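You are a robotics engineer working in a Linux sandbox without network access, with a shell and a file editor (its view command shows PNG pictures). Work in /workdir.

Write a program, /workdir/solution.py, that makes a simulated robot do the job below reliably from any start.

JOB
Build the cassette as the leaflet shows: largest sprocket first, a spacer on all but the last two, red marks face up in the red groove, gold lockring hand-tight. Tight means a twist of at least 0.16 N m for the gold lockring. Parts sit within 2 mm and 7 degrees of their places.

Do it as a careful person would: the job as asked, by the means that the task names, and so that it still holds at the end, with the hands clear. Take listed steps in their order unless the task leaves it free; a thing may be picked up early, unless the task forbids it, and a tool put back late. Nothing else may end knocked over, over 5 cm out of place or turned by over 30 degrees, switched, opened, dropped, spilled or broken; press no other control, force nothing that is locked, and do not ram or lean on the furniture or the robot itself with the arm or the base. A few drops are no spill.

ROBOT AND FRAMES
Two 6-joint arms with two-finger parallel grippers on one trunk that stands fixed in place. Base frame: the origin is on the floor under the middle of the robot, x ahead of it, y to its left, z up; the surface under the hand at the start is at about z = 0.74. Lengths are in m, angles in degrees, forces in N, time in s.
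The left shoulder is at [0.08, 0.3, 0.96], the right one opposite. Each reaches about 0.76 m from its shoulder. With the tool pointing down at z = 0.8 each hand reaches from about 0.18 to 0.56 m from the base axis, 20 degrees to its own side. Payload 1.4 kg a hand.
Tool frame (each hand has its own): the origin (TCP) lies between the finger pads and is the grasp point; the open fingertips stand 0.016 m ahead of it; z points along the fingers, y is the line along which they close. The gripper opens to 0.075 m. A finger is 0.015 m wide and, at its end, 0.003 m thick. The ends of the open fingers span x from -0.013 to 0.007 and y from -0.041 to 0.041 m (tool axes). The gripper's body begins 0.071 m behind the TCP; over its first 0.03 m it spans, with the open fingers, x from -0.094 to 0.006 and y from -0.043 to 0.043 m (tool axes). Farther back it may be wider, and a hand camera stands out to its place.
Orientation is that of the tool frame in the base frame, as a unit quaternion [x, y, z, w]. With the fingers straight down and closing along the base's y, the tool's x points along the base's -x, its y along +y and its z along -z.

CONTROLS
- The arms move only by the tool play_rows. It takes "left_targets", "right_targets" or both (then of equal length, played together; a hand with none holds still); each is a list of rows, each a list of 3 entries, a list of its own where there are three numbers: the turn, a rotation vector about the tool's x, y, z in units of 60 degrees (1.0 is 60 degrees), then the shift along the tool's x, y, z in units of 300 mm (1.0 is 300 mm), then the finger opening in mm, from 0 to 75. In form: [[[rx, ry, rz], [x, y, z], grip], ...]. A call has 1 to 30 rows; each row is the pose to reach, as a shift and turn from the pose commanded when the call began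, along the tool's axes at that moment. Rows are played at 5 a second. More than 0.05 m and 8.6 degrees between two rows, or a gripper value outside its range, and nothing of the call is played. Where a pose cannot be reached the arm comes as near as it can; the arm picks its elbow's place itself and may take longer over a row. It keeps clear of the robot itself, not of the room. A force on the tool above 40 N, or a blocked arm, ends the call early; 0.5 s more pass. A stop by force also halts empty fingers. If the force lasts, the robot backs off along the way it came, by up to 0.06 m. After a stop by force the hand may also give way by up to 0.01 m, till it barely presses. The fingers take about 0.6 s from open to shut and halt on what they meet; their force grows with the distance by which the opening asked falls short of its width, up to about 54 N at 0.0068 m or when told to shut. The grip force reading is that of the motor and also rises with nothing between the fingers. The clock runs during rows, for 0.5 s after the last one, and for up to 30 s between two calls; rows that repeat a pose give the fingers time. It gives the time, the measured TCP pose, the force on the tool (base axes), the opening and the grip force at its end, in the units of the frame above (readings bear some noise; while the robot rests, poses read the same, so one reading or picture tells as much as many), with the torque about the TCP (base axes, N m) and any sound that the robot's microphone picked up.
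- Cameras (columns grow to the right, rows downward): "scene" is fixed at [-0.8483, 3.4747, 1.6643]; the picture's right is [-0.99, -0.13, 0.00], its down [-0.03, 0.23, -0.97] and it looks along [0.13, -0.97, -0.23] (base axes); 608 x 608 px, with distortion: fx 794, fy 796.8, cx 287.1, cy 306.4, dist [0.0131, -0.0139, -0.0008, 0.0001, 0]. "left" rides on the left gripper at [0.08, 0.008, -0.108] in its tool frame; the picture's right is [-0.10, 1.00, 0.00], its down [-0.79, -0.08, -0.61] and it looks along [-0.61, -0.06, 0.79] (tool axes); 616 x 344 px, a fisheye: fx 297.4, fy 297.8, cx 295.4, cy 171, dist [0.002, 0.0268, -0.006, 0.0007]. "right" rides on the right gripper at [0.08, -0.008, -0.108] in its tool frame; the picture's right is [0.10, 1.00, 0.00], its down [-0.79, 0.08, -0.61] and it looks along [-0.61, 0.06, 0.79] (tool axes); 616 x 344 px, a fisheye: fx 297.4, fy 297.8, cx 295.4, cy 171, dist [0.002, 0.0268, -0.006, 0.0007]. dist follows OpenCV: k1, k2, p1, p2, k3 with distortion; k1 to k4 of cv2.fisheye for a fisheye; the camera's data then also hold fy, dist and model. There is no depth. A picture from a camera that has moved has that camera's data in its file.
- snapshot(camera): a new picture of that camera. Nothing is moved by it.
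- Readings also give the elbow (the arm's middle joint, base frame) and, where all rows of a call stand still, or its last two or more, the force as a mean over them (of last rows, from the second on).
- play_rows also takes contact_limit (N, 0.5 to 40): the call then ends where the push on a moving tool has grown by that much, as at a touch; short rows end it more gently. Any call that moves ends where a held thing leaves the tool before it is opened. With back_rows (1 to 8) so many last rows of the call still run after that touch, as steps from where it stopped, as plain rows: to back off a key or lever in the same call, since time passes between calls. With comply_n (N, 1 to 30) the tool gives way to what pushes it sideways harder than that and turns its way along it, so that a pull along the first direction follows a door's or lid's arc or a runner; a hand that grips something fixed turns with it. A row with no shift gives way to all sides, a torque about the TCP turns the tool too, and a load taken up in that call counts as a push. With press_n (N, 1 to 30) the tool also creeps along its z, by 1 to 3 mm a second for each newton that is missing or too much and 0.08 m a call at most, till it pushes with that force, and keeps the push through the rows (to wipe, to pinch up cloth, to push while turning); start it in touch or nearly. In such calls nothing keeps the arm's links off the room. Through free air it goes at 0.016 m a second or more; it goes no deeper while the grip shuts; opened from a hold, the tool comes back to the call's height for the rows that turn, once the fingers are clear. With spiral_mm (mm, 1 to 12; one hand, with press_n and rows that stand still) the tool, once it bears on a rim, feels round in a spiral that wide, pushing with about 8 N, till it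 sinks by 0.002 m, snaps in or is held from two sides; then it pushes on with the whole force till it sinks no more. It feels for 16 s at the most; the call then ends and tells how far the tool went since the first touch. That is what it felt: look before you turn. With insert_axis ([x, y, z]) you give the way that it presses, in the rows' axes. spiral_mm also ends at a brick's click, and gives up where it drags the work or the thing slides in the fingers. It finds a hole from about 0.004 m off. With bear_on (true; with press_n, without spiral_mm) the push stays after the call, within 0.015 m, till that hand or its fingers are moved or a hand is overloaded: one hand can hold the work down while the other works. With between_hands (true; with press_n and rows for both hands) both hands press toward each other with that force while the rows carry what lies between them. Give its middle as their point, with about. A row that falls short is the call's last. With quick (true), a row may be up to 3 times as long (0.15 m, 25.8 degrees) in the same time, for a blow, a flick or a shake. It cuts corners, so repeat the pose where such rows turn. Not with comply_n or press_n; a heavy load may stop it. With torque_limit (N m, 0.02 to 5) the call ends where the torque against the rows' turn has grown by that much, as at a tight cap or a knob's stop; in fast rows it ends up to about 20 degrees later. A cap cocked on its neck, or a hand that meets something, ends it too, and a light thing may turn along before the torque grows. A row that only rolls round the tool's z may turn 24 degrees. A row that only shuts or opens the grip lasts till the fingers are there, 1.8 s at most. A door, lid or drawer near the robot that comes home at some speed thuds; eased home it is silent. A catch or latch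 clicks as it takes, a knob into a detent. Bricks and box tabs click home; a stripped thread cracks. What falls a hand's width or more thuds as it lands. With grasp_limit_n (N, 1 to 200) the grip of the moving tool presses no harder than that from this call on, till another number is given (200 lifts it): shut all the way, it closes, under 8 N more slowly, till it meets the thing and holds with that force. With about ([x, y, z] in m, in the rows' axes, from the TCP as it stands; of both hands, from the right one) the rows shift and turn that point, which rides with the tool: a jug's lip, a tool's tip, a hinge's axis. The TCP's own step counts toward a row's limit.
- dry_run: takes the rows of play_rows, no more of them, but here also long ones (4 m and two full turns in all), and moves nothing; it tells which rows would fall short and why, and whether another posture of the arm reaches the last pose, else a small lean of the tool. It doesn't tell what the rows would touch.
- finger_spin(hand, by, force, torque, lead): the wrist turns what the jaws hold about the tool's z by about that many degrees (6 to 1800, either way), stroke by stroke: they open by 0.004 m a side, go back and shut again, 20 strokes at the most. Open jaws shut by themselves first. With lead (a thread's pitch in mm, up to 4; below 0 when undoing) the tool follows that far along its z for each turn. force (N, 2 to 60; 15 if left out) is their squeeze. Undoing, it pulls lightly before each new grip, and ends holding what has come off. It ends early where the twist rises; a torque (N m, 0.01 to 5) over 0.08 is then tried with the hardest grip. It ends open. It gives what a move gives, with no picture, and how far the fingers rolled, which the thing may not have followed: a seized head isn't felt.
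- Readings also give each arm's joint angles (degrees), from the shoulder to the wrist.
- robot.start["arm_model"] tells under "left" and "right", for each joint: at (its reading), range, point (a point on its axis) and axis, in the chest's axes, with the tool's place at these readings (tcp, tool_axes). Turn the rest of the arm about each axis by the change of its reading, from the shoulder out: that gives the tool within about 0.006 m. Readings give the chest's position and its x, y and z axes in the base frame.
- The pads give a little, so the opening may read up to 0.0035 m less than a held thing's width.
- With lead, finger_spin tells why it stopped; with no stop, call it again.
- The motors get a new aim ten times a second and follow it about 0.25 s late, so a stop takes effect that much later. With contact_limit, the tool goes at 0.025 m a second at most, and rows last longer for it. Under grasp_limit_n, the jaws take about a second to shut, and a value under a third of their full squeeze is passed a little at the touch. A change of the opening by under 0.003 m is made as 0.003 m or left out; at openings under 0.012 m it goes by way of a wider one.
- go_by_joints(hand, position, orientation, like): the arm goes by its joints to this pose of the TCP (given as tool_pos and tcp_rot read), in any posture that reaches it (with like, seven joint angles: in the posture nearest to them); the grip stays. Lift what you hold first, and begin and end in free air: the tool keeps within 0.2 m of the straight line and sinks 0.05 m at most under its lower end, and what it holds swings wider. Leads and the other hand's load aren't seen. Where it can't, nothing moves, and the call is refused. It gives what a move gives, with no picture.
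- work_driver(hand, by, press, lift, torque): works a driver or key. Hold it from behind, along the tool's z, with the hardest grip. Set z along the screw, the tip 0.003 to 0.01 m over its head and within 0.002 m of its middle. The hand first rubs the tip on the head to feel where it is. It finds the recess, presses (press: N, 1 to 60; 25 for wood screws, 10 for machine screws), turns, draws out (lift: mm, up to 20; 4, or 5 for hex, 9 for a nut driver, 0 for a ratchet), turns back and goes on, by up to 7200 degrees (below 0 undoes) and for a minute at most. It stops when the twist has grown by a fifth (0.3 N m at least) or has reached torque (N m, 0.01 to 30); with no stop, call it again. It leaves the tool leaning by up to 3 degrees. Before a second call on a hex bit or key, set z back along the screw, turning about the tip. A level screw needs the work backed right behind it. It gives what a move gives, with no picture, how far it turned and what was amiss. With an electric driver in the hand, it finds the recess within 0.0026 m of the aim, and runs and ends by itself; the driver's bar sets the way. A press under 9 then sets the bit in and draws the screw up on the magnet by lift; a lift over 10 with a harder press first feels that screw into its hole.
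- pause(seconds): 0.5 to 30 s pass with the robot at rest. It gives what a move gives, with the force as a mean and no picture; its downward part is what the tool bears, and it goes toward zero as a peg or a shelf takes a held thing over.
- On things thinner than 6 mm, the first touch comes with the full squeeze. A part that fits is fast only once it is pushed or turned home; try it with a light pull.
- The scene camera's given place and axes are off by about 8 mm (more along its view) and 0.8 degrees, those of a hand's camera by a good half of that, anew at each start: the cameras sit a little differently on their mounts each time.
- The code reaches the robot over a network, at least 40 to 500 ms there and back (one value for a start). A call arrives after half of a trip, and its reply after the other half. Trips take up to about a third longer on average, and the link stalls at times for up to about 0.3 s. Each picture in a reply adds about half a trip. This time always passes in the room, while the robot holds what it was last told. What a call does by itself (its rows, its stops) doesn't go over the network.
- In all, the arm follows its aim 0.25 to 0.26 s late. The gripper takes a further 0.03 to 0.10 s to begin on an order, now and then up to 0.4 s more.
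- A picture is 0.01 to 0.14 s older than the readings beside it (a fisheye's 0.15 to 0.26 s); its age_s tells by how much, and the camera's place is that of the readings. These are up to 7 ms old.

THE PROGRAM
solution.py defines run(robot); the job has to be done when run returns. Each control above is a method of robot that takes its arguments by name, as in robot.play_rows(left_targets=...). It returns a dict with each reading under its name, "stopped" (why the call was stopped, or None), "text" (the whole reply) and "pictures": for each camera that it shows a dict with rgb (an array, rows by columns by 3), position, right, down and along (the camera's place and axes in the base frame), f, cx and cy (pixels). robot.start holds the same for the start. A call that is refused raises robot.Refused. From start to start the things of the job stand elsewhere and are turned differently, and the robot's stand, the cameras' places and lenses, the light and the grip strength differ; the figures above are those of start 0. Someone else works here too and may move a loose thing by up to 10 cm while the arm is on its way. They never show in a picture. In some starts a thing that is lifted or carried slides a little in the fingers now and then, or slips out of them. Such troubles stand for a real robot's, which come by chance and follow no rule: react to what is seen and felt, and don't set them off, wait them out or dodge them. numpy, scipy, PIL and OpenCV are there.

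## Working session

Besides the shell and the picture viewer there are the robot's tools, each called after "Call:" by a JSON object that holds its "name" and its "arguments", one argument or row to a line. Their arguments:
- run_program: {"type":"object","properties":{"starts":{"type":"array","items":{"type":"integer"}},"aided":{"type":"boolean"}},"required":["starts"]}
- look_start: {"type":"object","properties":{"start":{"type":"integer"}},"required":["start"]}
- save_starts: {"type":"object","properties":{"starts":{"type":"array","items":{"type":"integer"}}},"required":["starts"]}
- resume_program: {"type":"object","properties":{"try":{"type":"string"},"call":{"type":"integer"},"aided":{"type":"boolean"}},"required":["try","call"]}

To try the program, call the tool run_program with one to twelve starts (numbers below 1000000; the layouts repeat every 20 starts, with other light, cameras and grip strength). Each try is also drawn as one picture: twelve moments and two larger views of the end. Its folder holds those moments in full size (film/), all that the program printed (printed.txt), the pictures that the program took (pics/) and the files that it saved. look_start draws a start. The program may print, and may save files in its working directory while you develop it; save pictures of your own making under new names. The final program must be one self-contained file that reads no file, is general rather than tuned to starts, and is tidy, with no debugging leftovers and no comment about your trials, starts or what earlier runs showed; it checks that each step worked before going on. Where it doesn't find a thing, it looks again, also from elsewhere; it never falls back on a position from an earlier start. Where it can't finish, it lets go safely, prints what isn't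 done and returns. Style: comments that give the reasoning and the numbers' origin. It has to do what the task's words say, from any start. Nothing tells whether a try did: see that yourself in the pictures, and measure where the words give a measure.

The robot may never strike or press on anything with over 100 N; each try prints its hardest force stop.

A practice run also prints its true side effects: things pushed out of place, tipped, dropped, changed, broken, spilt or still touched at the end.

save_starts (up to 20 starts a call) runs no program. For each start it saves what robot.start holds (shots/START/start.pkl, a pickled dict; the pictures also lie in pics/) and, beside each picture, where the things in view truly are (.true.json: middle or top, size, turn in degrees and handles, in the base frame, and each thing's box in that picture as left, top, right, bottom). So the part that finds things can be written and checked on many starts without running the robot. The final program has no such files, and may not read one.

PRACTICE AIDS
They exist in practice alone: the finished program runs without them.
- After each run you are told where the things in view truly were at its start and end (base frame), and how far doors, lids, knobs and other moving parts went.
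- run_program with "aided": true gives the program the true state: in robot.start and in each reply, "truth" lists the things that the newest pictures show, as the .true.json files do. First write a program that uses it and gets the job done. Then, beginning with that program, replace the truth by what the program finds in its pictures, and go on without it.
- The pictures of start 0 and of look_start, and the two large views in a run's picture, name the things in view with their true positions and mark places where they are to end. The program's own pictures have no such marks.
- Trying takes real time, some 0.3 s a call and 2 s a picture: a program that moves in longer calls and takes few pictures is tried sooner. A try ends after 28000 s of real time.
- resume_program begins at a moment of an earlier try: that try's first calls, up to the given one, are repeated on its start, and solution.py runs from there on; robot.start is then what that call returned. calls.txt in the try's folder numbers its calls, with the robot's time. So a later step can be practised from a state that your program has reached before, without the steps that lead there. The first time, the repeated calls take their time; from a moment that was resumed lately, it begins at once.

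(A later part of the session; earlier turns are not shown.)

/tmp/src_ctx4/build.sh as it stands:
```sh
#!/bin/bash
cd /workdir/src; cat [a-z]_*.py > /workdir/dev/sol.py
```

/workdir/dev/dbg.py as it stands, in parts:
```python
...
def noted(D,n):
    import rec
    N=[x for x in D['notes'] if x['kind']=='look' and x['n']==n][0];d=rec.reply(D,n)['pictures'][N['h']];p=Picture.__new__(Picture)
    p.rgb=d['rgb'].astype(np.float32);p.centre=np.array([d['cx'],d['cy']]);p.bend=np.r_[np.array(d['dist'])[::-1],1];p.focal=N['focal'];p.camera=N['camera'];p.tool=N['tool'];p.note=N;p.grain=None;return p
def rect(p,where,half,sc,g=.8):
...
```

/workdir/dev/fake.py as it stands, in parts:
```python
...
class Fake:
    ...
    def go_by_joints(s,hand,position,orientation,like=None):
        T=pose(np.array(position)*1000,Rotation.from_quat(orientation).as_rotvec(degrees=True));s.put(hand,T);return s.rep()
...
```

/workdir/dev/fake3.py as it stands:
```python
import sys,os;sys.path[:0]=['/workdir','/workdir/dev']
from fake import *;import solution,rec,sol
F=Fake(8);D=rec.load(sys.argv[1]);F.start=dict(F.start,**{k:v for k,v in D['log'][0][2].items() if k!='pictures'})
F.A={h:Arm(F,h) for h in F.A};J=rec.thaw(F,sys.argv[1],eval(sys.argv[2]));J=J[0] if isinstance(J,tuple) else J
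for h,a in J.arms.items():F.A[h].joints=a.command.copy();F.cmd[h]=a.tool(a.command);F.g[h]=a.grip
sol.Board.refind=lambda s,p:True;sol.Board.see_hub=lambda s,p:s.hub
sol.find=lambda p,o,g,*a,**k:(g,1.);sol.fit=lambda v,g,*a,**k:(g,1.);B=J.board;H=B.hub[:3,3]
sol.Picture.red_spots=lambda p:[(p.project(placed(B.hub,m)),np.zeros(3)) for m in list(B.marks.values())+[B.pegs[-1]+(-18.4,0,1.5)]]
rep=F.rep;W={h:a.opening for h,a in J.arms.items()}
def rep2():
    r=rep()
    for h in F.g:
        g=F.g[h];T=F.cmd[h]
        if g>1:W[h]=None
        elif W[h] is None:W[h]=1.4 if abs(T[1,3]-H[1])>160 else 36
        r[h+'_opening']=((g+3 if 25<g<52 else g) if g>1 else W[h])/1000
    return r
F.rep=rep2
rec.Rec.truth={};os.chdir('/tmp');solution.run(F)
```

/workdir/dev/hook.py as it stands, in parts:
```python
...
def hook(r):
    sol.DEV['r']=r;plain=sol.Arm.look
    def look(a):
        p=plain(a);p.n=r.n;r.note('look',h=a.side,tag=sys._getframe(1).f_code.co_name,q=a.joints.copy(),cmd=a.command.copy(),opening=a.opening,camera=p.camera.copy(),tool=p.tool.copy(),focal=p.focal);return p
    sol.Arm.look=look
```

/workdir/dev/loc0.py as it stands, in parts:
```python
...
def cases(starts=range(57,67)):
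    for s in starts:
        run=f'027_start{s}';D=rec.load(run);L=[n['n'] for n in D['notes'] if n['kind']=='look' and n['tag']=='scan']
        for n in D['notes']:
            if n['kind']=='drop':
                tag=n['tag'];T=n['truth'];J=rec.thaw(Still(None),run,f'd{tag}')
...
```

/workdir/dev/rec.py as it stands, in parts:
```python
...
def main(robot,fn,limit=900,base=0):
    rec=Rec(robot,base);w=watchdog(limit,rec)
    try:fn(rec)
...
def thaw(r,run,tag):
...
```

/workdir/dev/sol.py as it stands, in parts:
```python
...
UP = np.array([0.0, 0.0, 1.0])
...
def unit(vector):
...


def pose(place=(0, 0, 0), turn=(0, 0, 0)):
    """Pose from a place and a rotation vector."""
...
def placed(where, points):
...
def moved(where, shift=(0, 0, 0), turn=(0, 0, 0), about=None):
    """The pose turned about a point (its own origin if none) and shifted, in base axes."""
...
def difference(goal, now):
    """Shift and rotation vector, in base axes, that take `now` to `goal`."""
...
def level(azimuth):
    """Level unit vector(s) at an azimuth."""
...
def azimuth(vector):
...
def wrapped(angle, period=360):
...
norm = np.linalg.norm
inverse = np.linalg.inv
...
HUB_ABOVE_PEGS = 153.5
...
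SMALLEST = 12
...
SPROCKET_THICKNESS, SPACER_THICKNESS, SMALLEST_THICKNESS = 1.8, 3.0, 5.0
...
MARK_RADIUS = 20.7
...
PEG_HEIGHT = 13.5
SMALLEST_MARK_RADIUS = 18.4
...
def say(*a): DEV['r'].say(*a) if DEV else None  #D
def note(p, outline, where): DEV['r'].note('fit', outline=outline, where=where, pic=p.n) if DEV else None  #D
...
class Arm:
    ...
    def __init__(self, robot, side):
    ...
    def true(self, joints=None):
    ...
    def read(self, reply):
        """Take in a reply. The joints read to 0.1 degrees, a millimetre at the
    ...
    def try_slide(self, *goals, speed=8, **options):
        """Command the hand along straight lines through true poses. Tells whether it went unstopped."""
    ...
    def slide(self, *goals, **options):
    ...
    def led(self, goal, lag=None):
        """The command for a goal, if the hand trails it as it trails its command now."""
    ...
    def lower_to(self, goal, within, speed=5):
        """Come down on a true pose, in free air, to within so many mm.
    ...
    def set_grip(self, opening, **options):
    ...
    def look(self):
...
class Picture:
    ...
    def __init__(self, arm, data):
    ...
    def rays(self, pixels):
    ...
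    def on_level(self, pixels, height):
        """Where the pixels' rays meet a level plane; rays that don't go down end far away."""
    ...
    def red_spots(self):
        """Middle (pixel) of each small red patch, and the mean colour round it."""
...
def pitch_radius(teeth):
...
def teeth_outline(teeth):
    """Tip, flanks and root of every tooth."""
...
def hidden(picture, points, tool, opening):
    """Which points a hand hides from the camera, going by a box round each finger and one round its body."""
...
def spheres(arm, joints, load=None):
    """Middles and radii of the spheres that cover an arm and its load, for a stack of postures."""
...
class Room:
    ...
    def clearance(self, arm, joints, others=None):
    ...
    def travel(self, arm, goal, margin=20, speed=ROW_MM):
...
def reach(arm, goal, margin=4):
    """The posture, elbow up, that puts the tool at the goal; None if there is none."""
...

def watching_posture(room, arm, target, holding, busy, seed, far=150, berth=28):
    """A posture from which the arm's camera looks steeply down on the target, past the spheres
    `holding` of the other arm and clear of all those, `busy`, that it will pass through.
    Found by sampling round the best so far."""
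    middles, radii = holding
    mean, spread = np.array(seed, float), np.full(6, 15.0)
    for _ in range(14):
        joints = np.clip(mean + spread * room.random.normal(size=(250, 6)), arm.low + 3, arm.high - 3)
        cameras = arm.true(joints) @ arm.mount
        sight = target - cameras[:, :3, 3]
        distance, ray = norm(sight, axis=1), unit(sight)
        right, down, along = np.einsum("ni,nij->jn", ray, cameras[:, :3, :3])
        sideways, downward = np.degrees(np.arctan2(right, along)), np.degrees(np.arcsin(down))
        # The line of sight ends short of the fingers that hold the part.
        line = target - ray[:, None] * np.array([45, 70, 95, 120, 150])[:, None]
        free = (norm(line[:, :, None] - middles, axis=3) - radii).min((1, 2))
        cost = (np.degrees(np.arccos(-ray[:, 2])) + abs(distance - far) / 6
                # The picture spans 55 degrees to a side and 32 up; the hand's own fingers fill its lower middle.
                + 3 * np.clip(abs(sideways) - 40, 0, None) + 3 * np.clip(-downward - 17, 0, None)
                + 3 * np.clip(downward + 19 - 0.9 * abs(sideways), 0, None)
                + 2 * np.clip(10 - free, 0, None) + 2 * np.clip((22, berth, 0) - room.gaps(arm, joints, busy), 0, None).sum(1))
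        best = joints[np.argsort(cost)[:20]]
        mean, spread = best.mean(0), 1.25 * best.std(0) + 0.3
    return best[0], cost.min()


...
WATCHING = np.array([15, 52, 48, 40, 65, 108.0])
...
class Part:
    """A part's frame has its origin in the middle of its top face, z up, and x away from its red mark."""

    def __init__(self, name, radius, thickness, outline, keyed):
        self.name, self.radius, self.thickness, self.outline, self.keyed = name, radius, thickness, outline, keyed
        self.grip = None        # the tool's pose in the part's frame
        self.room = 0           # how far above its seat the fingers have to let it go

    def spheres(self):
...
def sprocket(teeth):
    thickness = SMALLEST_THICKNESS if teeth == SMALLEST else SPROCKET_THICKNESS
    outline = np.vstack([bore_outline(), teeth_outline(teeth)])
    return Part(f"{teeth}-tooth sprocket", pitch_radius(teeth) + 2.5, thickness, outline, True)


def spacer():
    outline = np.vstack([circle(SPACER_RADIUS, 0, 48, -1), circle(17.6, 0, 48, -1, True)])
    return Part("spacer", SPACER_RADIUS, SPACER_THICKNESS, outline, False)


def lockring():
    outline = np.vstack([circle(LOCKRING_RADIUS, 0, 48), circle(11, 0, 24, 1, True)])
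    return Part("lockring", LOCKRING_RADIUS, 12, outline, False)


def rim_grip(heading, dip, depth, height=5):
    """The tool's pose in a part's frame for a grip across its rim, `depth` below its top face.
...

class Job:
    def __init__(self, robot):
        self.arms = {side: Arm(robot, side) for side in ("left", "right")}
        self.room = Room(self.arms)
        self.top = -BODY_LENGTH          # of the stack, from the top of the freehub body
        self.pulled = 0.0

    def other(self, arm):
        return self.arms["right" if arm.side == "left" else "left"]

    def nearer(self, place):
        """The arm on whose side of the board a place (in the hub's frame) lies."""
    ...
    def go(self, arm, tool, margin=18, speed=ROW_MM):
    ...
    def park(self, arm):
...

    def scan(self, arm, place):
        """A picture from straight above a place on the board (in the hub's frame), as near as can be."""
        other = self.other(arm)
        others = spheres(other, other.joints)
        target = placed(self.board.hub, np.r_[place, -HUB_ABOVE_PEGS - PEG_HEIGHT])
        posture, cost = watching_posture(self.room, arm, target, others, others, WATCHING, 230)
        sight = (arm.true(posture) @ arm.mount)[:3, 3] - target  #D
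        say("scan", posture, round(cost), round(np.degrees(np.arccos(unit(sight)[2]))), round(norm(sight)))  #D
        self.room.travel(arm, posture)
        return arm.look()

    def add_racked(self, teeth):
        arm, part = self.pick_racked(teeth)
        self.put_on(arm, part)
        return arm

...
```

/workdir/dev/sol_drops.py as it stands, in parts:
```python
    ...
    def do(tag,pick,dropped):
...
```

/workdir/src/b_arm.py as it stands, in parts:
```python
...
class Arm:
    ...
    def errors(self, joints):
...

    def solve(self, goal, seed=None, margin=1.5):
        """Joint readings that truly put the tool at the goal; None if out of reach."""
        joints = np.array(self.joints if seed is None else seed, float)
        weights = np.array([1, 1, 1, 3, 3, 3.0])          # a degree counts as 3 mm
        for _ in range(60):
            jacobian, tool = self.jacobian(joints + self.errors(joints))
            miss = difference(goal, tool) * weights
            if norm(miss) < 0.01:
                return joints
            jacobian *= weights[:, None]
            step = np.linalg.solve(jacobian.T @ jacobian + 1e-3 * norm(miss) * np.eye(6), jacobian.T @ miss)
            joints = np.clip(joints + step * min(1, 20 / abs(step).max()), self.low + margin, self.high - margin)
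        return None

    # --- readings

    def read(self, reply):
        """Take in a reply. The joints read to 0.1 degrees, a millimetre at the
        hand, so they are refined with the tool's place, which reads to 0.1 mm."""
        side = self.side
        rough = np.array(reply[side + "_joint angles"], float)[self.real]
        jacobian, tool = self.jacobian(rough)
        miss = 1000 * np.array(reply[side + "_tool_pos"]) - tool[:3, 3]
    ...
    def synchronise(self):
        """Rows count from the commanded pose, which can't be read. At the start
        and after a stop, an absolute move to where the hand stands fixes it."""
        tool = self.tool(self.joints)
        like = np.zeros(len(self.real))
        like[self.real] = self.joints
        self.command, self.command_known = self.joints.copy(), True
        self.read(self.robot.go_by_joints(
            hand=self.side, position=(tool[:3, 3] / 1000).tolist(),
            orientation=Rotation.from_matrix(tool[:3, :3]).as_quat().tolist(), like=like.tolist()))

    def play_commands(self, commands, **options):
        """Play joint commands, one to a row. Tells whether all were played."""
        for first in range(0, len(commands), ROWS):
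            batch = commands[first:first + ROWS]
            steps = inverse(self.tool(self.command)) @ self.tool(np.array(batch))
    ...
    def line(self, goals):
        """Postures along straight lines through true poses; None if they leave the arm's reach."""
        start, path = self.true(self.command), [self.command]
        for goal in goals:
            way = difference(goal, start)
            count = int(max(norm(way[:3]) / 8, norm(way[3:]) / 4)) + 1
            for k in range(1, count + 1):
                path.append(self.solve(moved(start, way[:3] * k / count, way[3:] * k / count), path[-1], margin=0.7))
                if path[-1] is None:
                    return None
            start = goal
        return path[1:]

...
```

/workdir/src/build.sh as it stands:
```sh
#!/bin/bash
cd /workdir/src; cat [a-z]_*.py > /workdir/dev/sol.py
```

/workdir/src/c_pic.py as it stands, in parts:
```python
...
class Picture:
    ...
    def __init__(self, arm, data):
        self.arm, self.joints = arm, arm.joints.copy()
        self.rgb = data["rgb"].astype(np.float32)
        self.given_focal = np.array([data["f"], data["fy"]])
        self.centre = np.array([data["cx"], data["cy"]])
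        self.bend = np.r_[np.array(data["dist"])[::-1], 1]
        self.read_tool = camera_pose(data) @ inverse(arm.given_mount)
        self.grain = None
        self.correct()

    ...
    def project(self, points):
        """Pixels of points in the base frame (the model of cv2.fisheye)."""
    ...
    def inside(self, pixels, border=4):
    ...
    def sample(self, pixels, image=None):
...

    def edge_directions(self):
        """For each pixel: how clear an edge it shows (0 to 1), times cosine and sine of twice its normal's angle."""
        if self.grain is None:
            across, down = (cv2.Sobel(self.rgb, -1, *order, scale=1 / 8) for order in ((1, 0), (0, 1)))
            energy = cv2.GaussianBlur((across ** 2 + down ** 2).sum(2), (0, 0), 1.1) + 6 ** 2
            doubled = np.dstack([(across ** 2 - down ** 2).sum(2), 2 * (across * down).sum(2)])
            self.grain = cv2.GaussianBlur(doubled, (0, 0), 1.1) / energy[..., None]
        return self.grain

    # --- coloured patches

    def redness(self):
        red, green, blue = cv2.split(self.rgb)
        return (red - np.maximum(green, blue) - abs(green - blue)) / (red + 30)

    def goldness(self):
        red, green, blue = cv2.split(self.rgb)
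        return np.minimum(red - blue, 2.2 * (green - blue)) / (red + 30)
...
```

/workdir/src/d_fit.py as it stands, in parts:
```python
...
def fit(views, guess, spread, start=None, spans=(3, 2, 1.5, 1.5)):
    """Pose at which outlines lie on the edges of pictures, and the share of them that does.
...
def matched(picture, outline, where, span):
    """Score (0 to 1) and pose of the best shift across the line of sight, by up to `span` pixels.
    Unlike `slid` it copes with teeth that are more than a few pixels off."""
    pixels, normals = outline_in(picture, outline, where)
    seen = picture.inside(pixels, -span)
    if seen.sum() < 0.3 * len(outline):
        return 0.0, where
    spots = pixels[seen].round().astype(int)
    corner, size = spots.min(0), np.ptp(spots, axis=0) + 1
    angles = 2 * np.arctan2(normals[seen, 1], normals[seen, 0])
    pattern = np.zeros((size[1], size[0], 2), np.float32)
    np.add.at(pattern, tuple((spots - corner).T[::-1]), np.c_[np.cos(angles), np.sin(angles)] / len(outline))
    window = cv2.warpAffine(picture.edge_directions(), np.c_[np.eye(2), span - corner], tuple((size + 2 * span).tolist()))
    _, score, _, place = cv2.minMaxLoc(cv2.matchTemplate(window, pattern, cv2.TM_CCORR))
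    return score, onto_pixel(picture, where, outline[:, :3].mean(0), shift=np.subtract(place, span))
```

```bash
cd /workdir; python - <<'E'
import re
p='src/c_pic.py';s=open(p).read()
old=s[s.index("    def edge_directions(self):"):s.index("    # --- coloured patches")]
new='''    def edge_directions(self, blur=1.1):
        """For each pixel: how clear an edge it shows (0 to 1), and that times the cosine and
        the sine of twice its normal's angle. Steps of under 6 grey levels a pixel count little."""
        if blur not in self.directions:
            across, down = (cv2.Sobel(self.rgb, -1, *order, scale=1 / 8) for order in ((1, 0), (0, 1)))
            terms = np.dstack([term.sum(2) for term in (across ** 2 + down ** 2, across ** 2 - down ** 2, 2 * across * down)])
            terms = cv2.GaussianBlur(terms, (0, 0), 1.1)
            self.directions[blur] = cv2.GaussianBlur(terms / (terms[..., :1] + 6 ** 2), (0, 0), max(blur - 1.1, 0.01))
        return self.directions[blur]

    def jaggedness(self):
        """High where edges of several directions lie close together, as along a row of teeth."""
        clear, cosine, sine = cv2.split(self.edge_directions(4.5))
        return clear - np.hypot(cosine, sine)

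'''
s=s.replace(old,new).replace("self.grain = None","self.directions = {}")
open(p,'w').write(s)
p='src/d_fit.py';s=open(p).read()
s=s.replace("cv2.warpAffine(picture.edge_directions(), np.c_","cv2.warpAffine(picture.edge_directions()[..., 1:], np.c_")
s+='''

def hunt(picture, outline, guesses, span, spread):
    """Score and pose of the best fit that begins at one of many guesses."""
    starts = sorted((matched(picture, outline, guess, span) for guess in guesses), key=lambda start: -start[0])
    poses = [fit([(picture, outline)], start, spread)[0] for _, start in starts[:4]]
    return max((matched(picture, outline, where, 0) for where in poses), key=lambda result: result[0])


def jagged_rings(picture, radius, floor, low, high, count=6):
    """Likely poses of a ring of teeth that lies or leans on the floor, between two corners of it.

    The picture is cast into a block of 3 mm cells. For each tilt, the sum of that block's
    shifted copies scores all places at once; a wider ring has to be free of teeth."""
    step, pad = 3, int(radius / 3) + 5
    sizes = np.subtract(high, low) // step
    cells = np.moveaxis(np.mgrid[-pad:sizes[0] + pad, -pad:sizes[1] + pad, -4:2 * pad], 0, -1) * step + np.r_[low, 0]
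    pixels = picture.project(placed(floor, cells.reshape(len(cells), -1, 3)))
    block = np.moveaxis((picture.sample(pixels, picture.jaggedness()) * picture.inside(pixels)).reshape(cells.shape[:3]), 2, 0).copy()
    found = []
    for tilt in range(0, 78, 7):
        for bearing in np.linspace(0, 360, int(52 * np.sin(np.radians(tilt))) + 1, endpoint=False):
            # It rests on the floor itself, or on a peg.
            for rise in np.array([1, PEG_HEIGHT]) + radius * np.sin(np.radians(tilt)):
                where, score = pose(rise * UP, tilt * level(bearing)), 0
                for weight, ring in ((1, radius), (-0.5, radius + 10)):
                    for x, y, z in (placed(where, ring * level(np.arange(0, 360, 15))) / step).round().astype(int) + (pad, pad, 4):
                        score = score + weight * block[z, x:x + sizes[0], y:y + sizes[1]]
                place = np.unravel_index(score.argmax(), sizes)
                found.append((score.max(), floor @ moved(where, np.r_[low + step * np.array(place), 0])))
    best = []
    for _, where in sorted(found, key=lambda entry: -entry[0]):
        if all(norm(difference(where, other) * (1, 1, 0, 0.6, 0.6, 0)) > 15 for other in best):
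            best.append(where)
    return best[:count]
'''
open(p,'w').write(s)
E
sed -i 's/p.grain=None/p.directions={}/' dev/dbg.py; src/build.sh
cat > dev/loc1.py <<'E'
from loc0 import *
rng=np.random.default_rng(0)
def spot(J,p,teeth):
    floor=J.board.hub@pose((0,0,-HUB_ABOVE_PEGS-PEG_HEIGHT));out=teeth_outline(teeth);R=[]
    for w in jagged_rings(p,pitch_radius(teeth),floor,(-225,-350),(135,350)):
        G=[w@pose(rng.normal(size=3)*(0,0,4),rng.normal(size=3)*(3,3,0))@pose(turn=rng.uniform(0,360)*UP) for _ in range(60)]
        R.append(hunt(p,out,G,8,(5,5,8,5,5,5)))
    k=int(np.argmax([r[0] for r in R]));return k,*R[k]
for s,tag,J,t,T,P in cases(eval(sys.argv[1])):
    if t is None or tag=='ring':continue
    c=1000*np.array(t['centre']);o=[];t0=time.time()
    for k,p in P:
        vis=p.inside(p.project(c+pitch_radius(tag)*level(np.arange(0,360,15)))).mean()
        if vis<.3 and k%3:o.append('-');continue
        i,sc,w=spot(J,p,tag);o.append(f"v{vis:.1f} #{i} {sc:.2f} d{norm(w[:3,3]-c):.0f} t{np.degrees(np.arccos(abs(w[2,2]))):.0f}")
    print(s,tag,'tilt',min(t['tilt'],180-t['tilt']),' | '.join(o),round(time.time()-t0),flush=True)
E
cd dev; (timeout 550 python loc1.py "range(57,62)" > /tmp/l1.txt 2>&1 &  timeout 550 python loc1.py "range(62,67)" > /tmp/l2.txt 2>&1; wait); cat /tmp/l1.txt /tmp/l2.txt
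```

```text
57 18 tilt 26 v1.0 #0 0.79 d7 t26 | v1.0 #0 0.81 d7 t26 | - | v0.0 #5 0.74 d534 t56 7
57 16 tilt 0 v1.0 #0 0.74 d6 t0 | v1.0 #1 0.80 d5 t0 | v0.0 #1 0.40 d354 t23 | - 6
57 14 tilt 22 v1.0 #2 0.85 d7 t21 | v1.0 #2 0.43 d188 t20 | - | - 4
57 12 tilt 9 - | v0.2 #2 0.36 d263 t35 | v0.0 #0 0.44 d224 t74 | - 4
58 32 tilt 36 - | v0.5 #1 0.33 d124 t68 | v0.4 #0 0.77 d49 t58 | v0.5 #1 0.32 d213 t46 13
58 28 tilt 18 v1.0 #0 0.22 d98 t79 | v0.8 #4 0.69 d221 t52 | - | - 7
58 24 tilt 1 v0.3 #2 0.37 d15 t1 | v0.9 #1 0.85 d13 t0 | - | - 6
58 16 tilt 4 v1.0 #0 0.72 d15 t4 | v1.0 #1 0.55 d95 t47 | - | v0.0 #2 0.27 d282 t24 8
58 12 tilt 10 v0.0 #0 0.39 d181 t70 | - | - | - 2
59 32 tilt 53 v0.0 #4 0.58 d524 t63 | - | v0.7 #3 0.30 d19 t79 | v1.0 #5 0.41 d21 t46 11
59 28 tilt 9 v1.0 #0 0.62 d17 t9 | v0.7 #1 0.50 d16 t8 | - | v0.0 #0 0.21 d313 t46 9
59 21 tilt 15 v1.0 #0 0.76 d16 t15 | v1.0 #5 0.81 d16 t15 | - | v0.0 #5 0.84 d534 t50 8
59 14 tilt 22 v1.0 #5 0.60 d17 t57 | v1.0 #5 0.40 d183 t16 | v0.0 #5 0.66 d468 t70 | - 7
59 12 tilt 18 - | - | v1.0 #1 0.71 d14 t17 | v1.0 #3 0.72 d14 t14 4
60 24 tilt 10 v1.0 #1 0.77 d15 t11 | v1.0 #0 0.79 d15 t10 | - | v0.0 #4 0.53 d523 t63 9
60 21 tilt 13 v0.7 #0 0.45 d12 t13 | v1.0 #2 0.81 d11 t13 | v0.0 #4 0.44 d305 t42 | - 9
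60 18 tilt 37 v1.0 #0 0.46 d114 t45 | v1.0 #4 0.36 d112 t32 | - | v0.0 #0 0.52 d375 t56 7
60 16 tilt 10 - | v0.0 #0 0.43 d110 t56 | v0.0 #3 0.24 d363 t56 | - 5
60 12 tilt 26 v0.0 #3 0.44 d263 t82 | - | - | v1.0 #3 0.83 d9 t27 5
61 32 tilt 9 - | v0.0 #2 0.82 d527 t51 | v0.3 #1 0.45 d103 t70 | v0.7 #2 0.52 d26 t9 12
61 28 tilt 8 v1.0 #0 0.61 d25 t8 | v0.6 #2 0.36 d45 t62 | - | v0.0 #2 0.14 d269 t39 10
61 16 tilt 9 v0.8 #4 0.30 d46 t67 | v1.0 #0 0.67 d28 t9 | - | v0.0 #5 0.59 d349 t58 7
61 14 tilt 25 v1.0 #5 0.32 d67 t73 | v1.0 #1 0.38 d183 t10 | v0.0 #1 0.35 d455 t61 | - 7
61 12 tilt 0 - | - | - | v1.0 #4 0.82 d18 t1 2
62 32 tilt 9 v0.4 #0 0.59 d88 t81 | v1.0 #0 0.91 d130 t47 | - | - 8
62 21 tilt 20 v1.0 #0 0.82 d12 t20 | v1.0 #1 0.47 d68 t64 | - | - 5
62 16 tilt 0 v0.4 #3 0.41 d160 t39 | v0.2 #3 0.35 d238 t62 | v0.0 #4 0.24 d306 t69 | - 7
62 14 tilt 0 - | v0.0 #2 0.46 d275 t36 | v1.0 #3 0.52 d14 t1 | v1.0 #1 0.57 d12 t1 7
62 12 tilt 15 v0.0 #4 0.63 d200 t77 | v1.0 #0 0.72 d8 t13 | - | - 4
63 32 tilt 49 v0.8 #2 0.49 d9 t50 | v0.6 #5 0.34 d193 t69 | v0.0 #1 0.31 d514 t70 | - 13
63 28 tilt 0 v1.0 #3 0.92 d279 t52 | v0.7 #1 0.51 d14 t1 | v0.0 #1 0.45 d654 t65 | - 11
63 21 tilt 23 v1.0 #0 0.73 d11 t23 | v1.0 #0 0.72 d12 t24 | v0.0 #3 0.86 d290 t48 | - 9
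63 14 tilt 0 v0.5 #3 0.70 d273 t46 | v1.0 #2 0.79 d7 t1 | - | v0.0 #5 0.60 d452 t74 7
63 12 tilt 25 - | - | - | v0.0 #0 0.44 d311 t74 2
64 28 tilt 0 - | v0.0 #1 0.87 d495 t56 | v0.0 #3 0.43 d400 t61 | - 8
64 21 tilt 0 v0.3 #5 0.28 d86 t62 | v0.7 #2 0.60 d9 t1 | v0.0 #5 0.80 d534 t63 | - 8
64 18 tilt 20 v0.6 #0 0.58 d11 t20 | v1.0 #0 0.84 d10 t20 | - | - 5
64 14 tilt 0 - | v0.7 #4 0.46 d220 t28 | v0.0 #2 0.44 d294 t59 | - 5
64 12 tilt 0 v0.0 #2 0.33 d273 t73 | - | - | v1.0 #2 0.82 d8 t2 4
65 32 tilt 16 - | v0.5 #1 0.46 d2 t17 | v0.0 #2 0.45 d396 t58 | - 9
65 24 tilt 13 v0.6 #0 0.50 d1 t13 | v1.0 #0 0.75 d2 t12 | v0.0 #2 0.66 d176 t54 | - 9
65 21 tilt 19 v1.0 #2 0.85 d6 t19 | v1.0 #0 0.69 d4 t19 | - | - 5
66 32 tilt 7 v0.2 #1 0.44 d113 t78 | v1.0 #0 0.35 d227 t76 | - | - 8
66 28 tilt 6 v1.0 #5 0.64 d50 t50 | v0.5 #3 0.98 d260 t48 | v0.0 #4 0.57 d337 t43 | - 10
```

```bash
cd /workdir; python - <<'E'
p='src/d_fit.py';s=open(p).read()
s=s.replace('''    pixels = picture.project(placed(floor, cells.reshape(len(cells), -1, 3)))
    block = np.moveaxis((picture.sample(pixels, picture.jaggedness()) * picture.inside(pixels)).reshape(cells.shape[:3]), 2, 0).copy()
''','''    pixels = picture.project(placed(floor, cells.reshape(len(cells), -1, 3)))
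    # The clutter round the floor is left out.
    behind = placed(inverse(floor), picture.on_level(pixels, floor[2, 3]))[..., :2]
    seen = picture.inside(pixels) & ((behind > np.subtract(low, 25)) & (behind < np.add(high, 25))).all(-1)
    block = np.moveaxis((picture.sample(pixels, picture.jaggedness()) * seen).reshape(cells.shape[:3]), 2, 0).copy()
    sights = unit(placed(inverse(floor), picture.camera[:3, 3]) - cells[pad:-pad, pad:-pad, 4])
''')
s=s.replace('''                place = np.unravel_index(score.argmax(), sizes)
''','''                score *= sights @ where[:3, 2] > 0.45       # seen edge on, a ring fits any line
                place = np.unravel_index(score.argmax(), sizes)
''')
open(p,'w').write(s)
E
src/build.sh; python - <<'E'
p='/workdir/dev/loc1.py';s=open(p).read()
s=s.replace("R.append(hunt(p,out,G,8,(5,5,8,5,5,5)))","sc,w=hunt(p,out,G,8,(5,5,8,5,5,5));R.append((sc-max(0,matched(p,out,w@pose(turn=180/teeth*UP),0)[0]),w))")
s=s.replace("vis=p.inside(p.project(c+pitch_radius(tag)*level(np.arange(0,360,15)))).mean()","Q=c+pitch_radius(tag)*level(np.arange(0,360,15));vis=(p.inside(p.project(Q))&~hidden(p,Q,p.tool,0)).mean()").replace("(135,350)","(115,350)")
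open(p,'w').write(s)
E
cd dev; (timeout 550 python loc1.py "range(57,62)" > /tmp/l1.txt 2>&1 &  timeout 550 python loc1.py "range(62,67)" > /tmp/l2.txt 2>&1; wait); cat /tmp/l1.txt /tmp/l2.txt | sed 's/ - |//g; s/| - / /'
```

```text
57 18 tilt 26 v1.0 #0 0.79 d7 t26 | v1.0 #0 0.81 d7 t26 | v0.0 #4 0.09 d496 t76 9
57 16 tilt 0 v1.0 #0 0.74 d6 t0 | v1.0 #1 0.80 d5 t0 | v0.0 #1 0.40 d354 t23  8
57 14 tilt 22 v1.0 #2 0.85 d7 t21  2
57 12 tilt 9 v0.2 #1 0.39 d262 t37 | v0.0 #0 0.44 d220 t72  5
58 32 tilt 36 v0.5 #4 0.07 d61 t20 | v0.4 #5 0.15 d111 t45 | v0.5 #4 0.07 d92 t76 14
58 28 tilt 18 v0.7 #0 0.35 d44 t11  4
58 24 tilt 1 v0.3 #3 0.37 d15 t1 | v0.9 #1 0.85 d13 t0  7
58 16 tilt 4 v1.0 #0 0.72 d15 t4 | v1.0 #0 0.64 d15 t5 | v0.0 #2 0.27 d283 t24 9
58 12 tilt 10 v0.0 #4 0.19 d180 t73  2
59 32 tilt 53 v0.0 #2 0.08 d441 t50 | v0.6 #0 0.63 d16 t52 | v0.6 #5 0.36 d23 t43 15
59 28 tilt 9 v1.0 #1 0.62 d17 t9 | v0.7 #1 0.50 d16 t8 | v0.0 #4 0.08 d244 t50 12
59 21 tilt 15 v1.0 #0 0.76 d16 t15 | v1.0 #1 0.81 d16 t15 | v0.0 #1 0.11 d444 t44 10
59 14 tilt 22 v0.8 #0 0.51 d6 t20 | v0.5 #5 0.38 d182 t21 | v0.0 #4 0.32 d426 t56  8
59 12 tilt 18 v1.0 #1 0.71 d14 t17 | v1.0 #3 0.71 d14 t16 5
60 24 tilt 10 v1.0 #1 0.77 d15 t11 | v1.0 #0 0.79 d15 t10 | v0.0 #4 0.09 d391 t38 11
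60 21 tilt 13 v0.7 #5 0.45 d12 t13 | v1.0 #0 0.81 d11 t13 | v0.0 #2 0.43 d305 t43  10
60 18 tilt 37 v1.0 #0 0.42 d111 t44 | v0.0 #2 0.46 d388 t10 5
60 16 tilt 10 v0.0 #0 0.42 d107 t54 | v0.0 #3 0.21 d366 t58  5
60 12 tilt 26 v0.0 #1 0.25 d252 t63 | v1.0 #2 0.82 d9 t27 5
61 32 tilt 9 v0.0 #3 0.09 d428 t33 | v0.3 #5 0.11 d100 t3 | v0.7 #1 0.52 d26 t9 13
61 28 tilt 8 v0.9 #0 0.61 d25 t8 | v0.6 #2 0.28 d31 t19 | v0.0 #4 0.08 d212 t46 11
61 16 tilt 9 v0.8 #2 0.23 d37 t83 | v1.0 #0 0.67 d28 t9 | v0.0 #5 0.25 d314 t22 8
61 14 tilt 25 v0.7 #5 0.25 d75 t39 | v0.0 #1 0.37 d189 t8 | v0.0 #0 0.34 d455 t61  8
61 12 tilt 0 v1.0 #4 0.82 d18 t2 2
62 32 tilt 9 v0.4 #3 0.20 d17 t7 | v0.5 #0 0.46 d13 t8  9
62 21 tilt 20 v1.0 #0 0.82 d12 t20 | v0.4 #1 0.28 d19 t23  6
62 16 tilt 0 v0.4 #1 0.35 d159 t41 | v0.2 #5 0.32 d152 t74 | v0.0 #0 0.20 d265 t36  8
62 14 tilt 0 v0.0 #2 0.46 d275 t36 | v1.0 #3 0.52 d14 t1 | v1.0 #1 0.57 d12 t1 7
62 12 tilt 15 v0.0 #3 0.29 d142 t18 | v1.0 #0 0.72 d8 t13  5
63 32 tilt 49 v0.8 #3 0.11 d15 t67 | v0.5 #5 0.07 d61 t39 | v0.0 #2 0.12 d488 t10  16
63 28 tilt 0 v0.7 #1 0.52 d14 t1 | v0.0 #5 0.16 d501 t41  9
63 21 tilt 23 v1.0 #0 0.73 d11 t23 | v1.0 #0 0.72 d12 t24 | v0.0 #4 0.22 d435 t44  10
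63 14 tilt 0 v0.5 #1 0.54 d9 t4 | v1.0 #2 0.79 d7 t0 | v0.0 #4 0.28 d500 t18 8
63 12 tilt 25 v0.0 #0 0.22 d327 t35 3
64 28 tilt 0 v0.0 #4 0.08 d419 t10 | v0.0 #3 0.09 d220 t32  9
64 21 tilt 0 v0.3 #2 0.08 d77 t53 | v0.7 #2 0.60 d9 t0 | v0.0 #2 0.10 d445 t73  10
64 18 tilt 20 v0.6 #0 0.57 d11 t20 | v1.0 #0 0.84 d10 t20  5
64 14 tilt 0 v0.7 #4 0.50 d217 t29 | v0.0 #2 0.29 d277 t24  5
64 12 tilt 0 v0.0 #5 0.38 d246 t24 | v1.0 #2 0.82 d8 t2 5
65 32 tilt 16 v0.5 #1 0.46 d2 t17 | v0.0 #2 0.07 d424 t53  9
65 24 tilt 13 v0.6 #0 0.50 d1 t13 | v1.0 #0 0.75 d2 t12 | v0.0 #1 0.18 d201 t47  10
65 21 tilt 19 v1.0 #1 0.85 d6 t19 | v0.9 #0 0.69 d4 t19  6
66 32 tilt 7 v0.2 #4 0.08 d126 t39 | v0.5 #2 0.48 d11 t7  9
66 28 tilt 6 v0.6 #1 0.47 d8 t6 | v0.1 #4 0.09 d301 t53 | v0.0 #4 0.38 d396 t11  11
```

```bash
cd /workdir; python - <<'E'
p='src/f_room.py';s=open(p).read()
s=s.replace("def watching_posture(room, arm, target, holding, busy, seed, far=150, berth=28):","def watching_posture(room, arm, target, holding, busy, seed, far=150, berth=28, side=UP):")
s=s.replace("np.degrees(np.arccos(-ray[:, 2]))","np.degrees(np.arccos(-ray @ side))")
open(p,'w').write(s)
p='src/h_job.py';s=open(p).read()
a=s.index("    def scan(self, arm, place):");b=s.index("    def add_racked(self, teeth):")
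s=s[:a]+s[b:]
s=s.replace('''    return Part(f"{teeth}-tooth sprocket", pitch_radius(teeth) + 2.5, thickness, outline, True)''','''    return Part(f"{teeth}-tooth sprocket", pitch_radius(teeth) + 2.5, thickness, outline, teeth)''')
s=s.replace('''    def __init__(self, name, radius, thickness, outline, keyed):
        self.name, self.radius, self.thickness, self.outline, self.keyed = name, radius, thickness, outline, keyed
''','''    def __init__(self, name, radius, thickness, outline, teeth=0):
        self.name, self.radius, self.thickness, self.outline = name, radius, thickness, outline
        self.teeth, self.keyed = teeth, teeth > 0
        self.plain = teeth_outline(teeth) if teeth else outline      # what shows alike on both faces, at any turn
        self.marked = True      # whether the mark's place in this frame is known
''').replace("SPACER_THICKNESS, outline, False)","SPACER_THICKNESS, outline)").replace("12, outline, False)","12, outline)")
open(p,'w').write(s)
E
cat > src/i_rescue.py <<'E'

    # --- when a part has been lost

    def floor(self):
        return self.board.hub @ pose((0, 0, -HUB_ABOVE_PEGS - PEG_HEIGHT))

    def scan(self, target, far, side=UP):
        """A picture of a place on the board, taken from as near to that side as can be."""
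        arm = self.nearer(placed(inverse(self.board.hub), target))
        other = self.other(arm)
        arm.grip = other.grip = 0
        self.park(other)
        others = spheres(other, other.joints)
        posture, cost = watching_posture(self.room, arm, target, others, others, WATCHING, far, side=side)
        sight = (arm.true(posture) @ arm.mount)[:3, 3] - target  #D
        say("scan", posture, round(cost), round(np.degrees(np.arccos(unit(sight) @ side))), round(norm(sight)))  #D
        self.room.travel(arm, posture)
        return arm.look()

    def sighted(self, picture, part, where, span, tilt, count=90):
        """Score and pose of a part that lies about as given, whatever its turn."""
        random = self.room.random
        guesses = [where @ pose(random.normal(size=3) * (0, 0, 4), random.normal(size=3) * (tilt, tilt, 0))
                   @ pose(turn=random.uniform(-0.5, 0.5) * 360 / max(part.teeth, 1) * UP) for _ in range(count)]
        score, found = hunt(picture, part.plain, guesses, span, (5, 5, 8, 5, 5, 5 if part.keyed else 0.01))
        if part.keyed:
            # Real teeth don't fit half a tooth farther on; other edges do.
            score -= max(0, matched(picture, part.plain, found @ pose(turn=180 / part.teeth * UP), 0)[0])
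        return score, found

    def locate(self, part, near):
        """The pose of a lost part, searching outward from a place; None if it isn't lying about."""
        floor, board = self.floor(), self.board
        standing = [placed(board.hub, mark) - MARK_RADIUS * UP for teeth, mark in board.marks.items() if teeth != part.teeth]
        standing += [placed(board.hub, (0, 0, self.top))] + [placed(board.hub, board.pegs[-1])] * (part.teeth != SMALLEST)
        places = placed(floor, [(x, y, 0) for x in (-140, 20) for y in (-250, -90, 90, 250)])
        for place in sorted(places, key=lambda place: norm((place - near)[:2])):
            picture = self.scan(place, 270)
            eye = picture.camera[:3, 3]
            guesses = jagged_rings(picture, pitch_radius(part.teeth), floor, (-225, -350), (115, 350), 10)
            # The other sprockets look much alike.
            guesses = [where for where in guesses if norm(np.cross(standing - eye, unit(where[:3, 3] - eye)), axis=1).min() > 12]
            score, where = max((self.sighted(picture, part, where, 8, 3) for where in guesses), key=lambda result: result[0], default=(0, None))
            say("spotted", round(score, 2), None if where is None else where[:3, 2:].T)  #D
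            if score > 0.3:
                picture = self.scan(where[:3, 3], max(160, 3.6 * part.radius), unit(UP + where[:3, 2] * np.sign(where[2, 2])))
                score, where = self.sighted(picture, part, where, 16, 3, 200)
                note(picture, part.plain, where)  #D
                say("close", round(score, 2), where[:3, 2:].T)  #D
                if score > 0.5:
                    marked = with_mark(picture, part, where)
                    part.marked = marked is not None
                    return marked if part.marked else where @ FLIP
        return None
E
cat >> src/h_job.py <<'E'
E
python - <<'E'
p='/workdir/src/h_job.py';s=open(p).read()
s=s.replace('''class Job:
''','''FLIP = pose((0, 0, -SPROCKET_THICKNESS), (180, 0, 0))


def with_mark(picture, part, where):
    """A sprocket's pose turned to suit the red mark; None if the face that the picture shows has none."""
    eye = placed(inverse(where), picture.camera[:3, 3])
    for pixel, _ in picture.red_spots():
        ray = picture.rays(pixel) @ where[:3, :3]
        spot = eye - ray * eye[2] / ray[2]
        if abs(norm(spot) - (SMALLEST_MARK_RADIUS if part.teeth == SMALLEST else MARK_RADIUS)) < 3.5:
            # The mark is in line with a tooth, and the teeth give the direction more exactly.
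            turn = azimuth(spot) - wrapped(azimuth(spot) - 180, 360 / part.teeth)
            say("mark at", round(norm(spot), 1), round(azimuth(spot) - turn, 1))  #D
            return where @ pose(turn=(turn + 180) * UP) @ (np.eye(4) if eye[2] > 0 else FLIP)
    return None


class Job:
''')
open(p,'w').write(s)
E
src/build.sh
cat > solution.py <<'E'
import sys;sys.path.insert(0,'/workdir/dev')
from hook import *
RUN,TAG,N='027_start63','d28',28
def job(r):
    hook(r);J=rec.thaw(r,RUN,TAG);part=sprocket(N)
    where=J.locate(part,np.array([580,-280,752.]));say('marked',part.marked)
    where=where if where[2,2]>0 else where@FLIP
    arm=J.nearer(placed(inverse(J.board.hub),where[:3,3]));m=(14.5+part.radius)/2;wide=part.radius+4.5
    for dip,limit in((90,12),(90,200),(75,12),(60,12),(45,12)):
        opts=[]
        for h in range(0,360,15):
            for s in(1,-1):
                g=moved(rim_grip(h,dip,.9,3),s*m*level(h+90));T=where@g;arm.grip=wide
                q,q2=reach(arm,T),reach(arm,moved(T,45*UP))
                if q is not None and q2 is not None:
                    box=J.room.boxes.pop('board');opts.append((float(J.room.clearance(arm,q)),h,s,g));J.room.boxes['board']=box
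        say('TRY',dip,limit,len(opts),max(o[:3] for o in opts) if opts else None)
        if not opts:continue
        g=max(opts,key=lambda o:o[0])[3]
        J.go(arm,moved(where@g,45*UP),15);p=arm.look();sc,w=J.sighted(p,part,where,14,1,60);note(p,part.plain,w)
        w=w@pose(turn=-(azimuth((inverse(where)@w)[:3,0])-wrapped(azimuth((inverse(where)@w)[:3,0]),360/N))*UP)
        say('above',round(sc,2),difference(w,where),w[:3,2]);where=w;T=where@g
        arm.slide(arm.led(moved(T,20*UP)));arm.lower_to(moved(T,7*UP),1.5);arm.slide(arm.led(moved(T,-4*UP)),speed=3)
        say('down',difference(arm.true(),T),arm.force);arm.look()
        arm.set_grip(0,grasp_limit_n=limit);say('gripped',arm.opening,arm.squeeze,difference(arm.true(),T));held=arm.true()
        ok=arm.try_slide(moved(held,35*UP),speed=3);say('lifted',ok,arm.opening,arm.squeeze);p=arm.look()
        ok=ok and arm.opening>5
        if ok:
            exp=arm.true()@inverse(held)@where;sc,w=J.sighted(p,part,exp,14,3,90);note(p,part.plain,w);say('in hand',round(sc,2),difference(w,exp))
            if limit<100:
                arm.grip=.5;arm.set_grip(.5,grasp_limit_n=200);say('firm',arm.opening,arm.squeeze);arm.look()
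            arm.try_slide(arm.led(moved(held,-2*UP)),speed=4)
        arm.set_grip(wide,grasp_limit_n=200);arm.slide(moved(arm.true(),45*UP))
        p=arm.look();sc,w=J.sighted(p,part,where,25,2,120);say('after',round(sc,2),difference(w,where));where=w
        print(dip,limit,ok)
def run(robot):rec.main(robot,job,1200)
E
grep STATE runs/027_start63/log.txt | head -8; cat > dev/fake4.py <<'E'
"""resume-script check with stubbed search: fake4.py RUN tag x,y,z"""
import sys,os;sys.path[:0]=['/workdir','/workdir/dev']
import sol,numpy as np
W=sol.pose(eval(sys.argv[3]),eval(sys.argv[4]) if len(sys.argv)>4 else (0,0,0))
sol.jagged_rings=lambda *a:[W];sol.Job.sighted=lambda s,p,part,w,*a:(1.,w)
exec(open('/workdir/dev/fake3.py').read())
E
timeout 250 python dev/fake4.py 027_start63 "'d28'" 582,-280,753; cut -c1-150 /tmp/log.txt | head -40
```

```text
[58] STATE survey
[93] STATE d32
[115] STATE ds32
[135] STATE d28
[157] STATE ds28
[164] STATE t24
[213] STATE d21
[325] STATE ds16
p.cross(standing - eye, unit(where[:3, 3] - eye)), axis=1).min() > 12]
                                                                                ~~~~~^^^^^^^
KeyError: (slice(None, 3, None), 3)

calls 138 real 0 cpu 1
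[136] scan [-13.52  40.87  78.72  43.51  59.51  84.67] 0 0 269
[138] Traceback (most recent call last):
  File "/workdir/dev/rec.py", line 35, in main
    try:fn(rec)
        ~~^^^^^
  File "/workdir/solution.py", line 6, in job
    where=J.locate(part,np.array([580,-280,752.]));say('marked',part.marked)
  File "/workdir/dev/sol.py", line 1724, in locate
    guesses = [where for where in guesses if norm(np.cross(standing - eye, unit(where[:3, 3] - eye)), axis=1).min() > 12]
                                                                                ~~~~~^^^^^^^
KeyError: (slice(None, 3, None), 3)
```

```bash
cd /workdir; sed -i 's/^W=sol.pose/W4=sol.pose/; s/\[W\];/[W4];/' dev/fake4.py; timeout 250 python dev/fake4.py 027_start63 "'d28'" 582,-280,753; cut -c1-150 /tmp/log.txt | head -40
```

```text
90 12 False
90 200 False
^^^^
  File "/workdir/dev/sol.py", line 277, in try_slide
    raise Trouble(f"the {self.side} hand can't reach {goals[-1][:3, 3].round()}")
sol.Trouble: the right hand can't reach [ 598. -313.  842.]

calls 175 real 3 cpu 4
[136] scan [-13.52  40.87  78.72  43.51  59.51  84.67] 0 0 269
[138] spotted 1.0 [[   0.    0.    1.]
 [ 582. -280.  753.]]
[139] scan [-13.44  52.92  70.16  33.36  61.48  87.85] 0 0 214
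[141] close 1.0 [[   0.    0.    1.]
 [ 582. -280.  753.]]
[141] marked False
[141] TRY 90 12 8 (12.864233603959264, 300, -1)
[143] above 1.0 [0. 0. 0. 0. 0. 0.] [0. 0. 1.]
[146] down [-0.03  0.01 -4.04  0.06  0.02 -0.11] [-0.4  0.1  0.3]
[148] gripped 1.4 0.1 [-0.03  0.01 -4.04  0.06  0.02 -0.11]
[149] lifted True 1.4 0.1
[153] after 1.0 [0. 0. 0. 0. 0. 0.]
[153] TRY 90 200 8 (12.864233603959264, 300, -1)
[155] above 1.0 [0. 0. 0. 0. 0. 0.] [0. 0. 1.]
[158] down [-0.03  0.01 -4.04  0.06  0.02 -0.11] [-0.4  0.1  0.3]
[160] gripped 1.4 0.1 [-0.03  0.01 -4.04  0.06  0.02 -0.11]
[161] lifted True 1.4 0.1
[165] after 1.0 [0. 0. 0. 0. 0. 0.]
[165] TRY 75 12 20 (36.36973934642932, 30, -1)
[167] above 1.0 [0. 0. 0. 0. 0. 0.] [0. 0. 1.]
[170] down [-0.02 -0.   -3.98 -0.01  0.   -0.03] [-0.4  0.1  0.3]
[172] gripped 1.4 0.1 [-0.02 -0.   -3.98 -0.01  0.   -0.03]
[173] lifted True 1.4 0.1
[175] Traceback (most recent call last):
  File "/workdir/dev/rec.py", line 35, in main
    try:fn(rec)
        ~~^^^^^
  File "/workdir/solution.py", line 33, in job
    arm.set_grip(wide,grasp_limit_n=200);arm.slide(moved(arm.true(),45*UP))
                                         ~~~~~~~~~^^^^^^^^^^^^^^^^^^^^^^^^^
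  File "/workdir/dev/sol.py", line 281, in slide
    if not self.try_slide(*goals, **options):
           ~~~~~~~~~~~~~~^^^^^^^^^^^^^^^^^^^
  File "/workdir/dev/sol.py", line 277, in try_slide
    raise Trouble(f"the {self.side} hand can't reach {goals[-1][:3, 3].round()}")
sol.Trouble: the right hand can't reach [ 598. -313.  842.]
```

```bash
cd /workdir; python - <<'E'
p='src/b_arm.py';s=open(p).read()
a=s.index("    def solve(self");b=s.index("    # --- readings")
s=s[:a]+'''    def solve(self, goal, seed=None, margin=1.5, within=0.05):
        """Joint readings that truly put the tool at the goal, or within so many mm of it; None if there are none."""
        joints = np.array(self.joints if seed is None else seed, float)
        low, high = self.low + margin, self.high - margin
        weights = np.array([1, 1, 1, 3, 3, 3.0])          # a degree counts as 3 mm
        for _ in range(60):
            jacobian, tool = self.jacobian(joints + self.errors(joints))
            miss = difference(goal, tool) * weights
            if norm(miss) < 0.01:
                break
            jacobian *= weights[:, None]
            # A joint that is pushed against its stop is left out.
            pull = jacobian.T @ miss
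            jacobian[:, (joints <= low) & (pull < 0) | (joints >= high) & (pull > 0)] = 0
            step = np.linalg.solve(jacobian.T @ jacobian + 1e-3 * norm(miss) * np.eye(6), jacobian.T @ miss)
            before, joints = joints, np.clip(joints + step * min(1, 20 / max(abs(step).max(), 1)), low, high)
            if norm(joints - before) < 1e-3:
                break
        return joints if norm(miss) < within else None

'''+s[b:]
s=s.replace("path[-1], margin=0.7))","path[-1], margin=0.7, within=8))")
s=s.replace('''        self.command, self.command_known = self.joints.copy(), True
        self.read(self.robot.go_by_joints(
            hand=self.side, position=(tool[:3, 3] / 1000).tolist(),
            orientation=Rotation.from_matrix(tool[:3, :3]).as_quat().tolist(), like=like.tolist()))
''','''        self.command, self.command_known = self.joints.copy(), True
        try:
            self.read(self.robot.go_by_joints(
                hand=self.side, position=(tool[:3, 3] / 1000).tolist(),
                orientation=Rotation.from_matrix(tool[:3, :3]).as_quat().tolist(), like=like.tolist()))
        except self.robot.Refused:
            # Close to the other arm it is refused. The measured pose has to do till the next call.
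            self.command_known = False
''')
open(p,'w').write(s)
E
sed -i 's/arm.slide(moved(arm.true(),45\*UP))/arm.slide(moved(T,45*UP))/' solution.py; src/build.sh; timeout 250 python dev/fake4.py 027_start63 "'d28'" 582,-280,753; grep TRY /tmp/log.txt; grep -h -A3 STOPPED runs/027_start63/log.txt | head -3; grep -h "commanded" runs/*/log.txt | sed 's/.*): //' | cut -c1-150| sort | uniq -c | sort -rn | head -5
```

```text
90 12 False
90 200 False
75 12 False
60 12 False
45 12 False
calls 201 real 3 cpu 3
[141] TRY 90 12 8 (12.864233603959264, 300, -1)
[153] TRY 90 200 8 (12.864233603959264, 300, -1)
[165] TRY 75 12 20 (36.36973934642932, 30, -1)
[177] TRY 60 12 22 (32.553184315352375, 60, -1)
[189] TRY 45 12 21 (26.59937793743348, 60, -1)
[164] STOPPED stopped in row 2 (left hand): the force on the tool passed its limit at 42 N (the readings are from after the stop); the commanded pose is now the measured one time: 391.0
[164] TROUBLE 24 the left hand was stopped: stopped in row 2 (left hand): the force on the tool passed its limit at 42 N (the readings are from after the stop); the commanded pose is now the measured one
[164] STATE t24
      6 the held thing left the tool; the commanded pose is now the measured one
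      1 the torque grew by the amount asked; the commanded pose is now the measured one time: 1001.1
      1 the held thing left the tool; the commanded pose is now the measured one time: 985.6
      1 the held thing left the tool; the commanded pose is now the measured one time: 967.8
      1 the held thing left the tool; the commanded pose is now the measured one time: 953.9
```

Call:
{"name": "resume_program", "arguments": {
  "try": "027_start63",
  "call": 135,
  "aided": true
}}

```text
start 63: the program ran to its end; ended at 356 s after 15 calls; force stops 0; side effects: cassette board is still touched; picture: runs/028_start63/film.png
truly, at the start (base frame, m): thirty-two-tooth sprocket middle [0.536, 0.215, 0.822], turned -90.0 degrees; cassette spacer middle [0.346, 0.092, 0.763], turned -90.0 degrees; twenty-eight-tooth sprocket middle [0.516, -0.275, 0.814], turned -90.0 degrees; cassette spacer middle [0.421, 0.092, 0.763], turned -90.0 degrees; twenty-four-tooth sprocket middle [0.466, 0.215, 0.806], turned -90.0 degrees; cassette spacer middle [0.496, 0.092, 0.763], turned -90.0 degrees; twenty-one-tooth sprocket middle [0.436, -0.275, 0.8], turned -90.0 degrees; cassette spacer middle [0.346, -0.152, 0.763], turned -90.0 degrees; eighteen-tooth sprocket middle [0.401, 0.214, 0.795], turned -90.0 degrees; cassette spacer middle [0.421, -0.152, 0.763], turned -90.0 degrees; sixteen-tooth sprocket middle [0.361, -0.277, 0.791], turned -90.0 degrees; cassette spacer middle [0.496, -0.152, 0.763], turned -90.0 degrees; fourteen-tooth sprocket middle [0.341, 0.213, 0.787], turned -90.0 degrees; twelve-tooth sprocket middle [0.356, 0.012, 0.764], turned -90.0 degrees; gold lockring middle [0.356, -0.072, 0.764], turned -90.0 degrees; red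 t-shirt middle [0.458, -0.576, 0.77], its own corners (two of the hem, then the upper outer ends) [[0.551, -0.503, 0.743], [0.414, -0.539, 0.742], [0.418, -0.559, 0.754], [0.541, -0.587, 0.741]], the middle of its top edge [0.398, -0.611, 0.745], 19% lying open
truly, at the end (base frame, m): thirty-two-tooth sprocket middle [0.494, 0.219, 0.825], turned -92.0 degrees; cassette spacer middle [0.346, 0.092, 0.763], turned -90.0 degrees; twenty-eight-tooth sprocket middle [0.582, -0.28, 0.753], turned -85.0 degrees; cassette spacer middle [0.421, 0.092, 0.763], turned -90.0 degrees; twenty-four-tooth sprocket middle [0.465, 0.215, 0.806], turned -90.0 degrees; cassette spacer middle [0.523, 0.061, 0.753], turned 24.0 degrees; twenty-one-tooth sprocket middle [0.436, -0.275, 0.801], turned -90.0 degrees; cassette spacer middle [0.346, -0.152, 0.763], turned -90.0 degrees; eighteen-tooth sprocket middle [0.401, 0.214, 0.795], turned -90.0 degrees; cassette spacer middle [0.421, -0.152, 0.763], turned -90.0 degrees; sixteen-tooth sprocket middle [0.361, -0.277, 0.791], turned -90.0 degrees; cassette spacer middle [0.496, -0.152, 0.763], turned -90.0 degrees; fourteen-tooth sprocket middle [0.341, 0.213, 0.787], turned -90.0 degrees; twelve-tooth sprocket middle [0.358, 0.012, 0.764], turned 100.0 degrees; gold lockring middle [0.356, -0.072, 0.764], turned -90.0 degrees; hub stand middle [0.501, -0.03, 0.835], turned -90.0 degrees
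{self.stopped or 'out of reach'}")
sol.Trouble: the right hand was stopped: stopped in row 11 (right hand): the arm was blocked (hand on something outside); the commanded pose is now the measured one

calls 150 real 113 cpu 8
```

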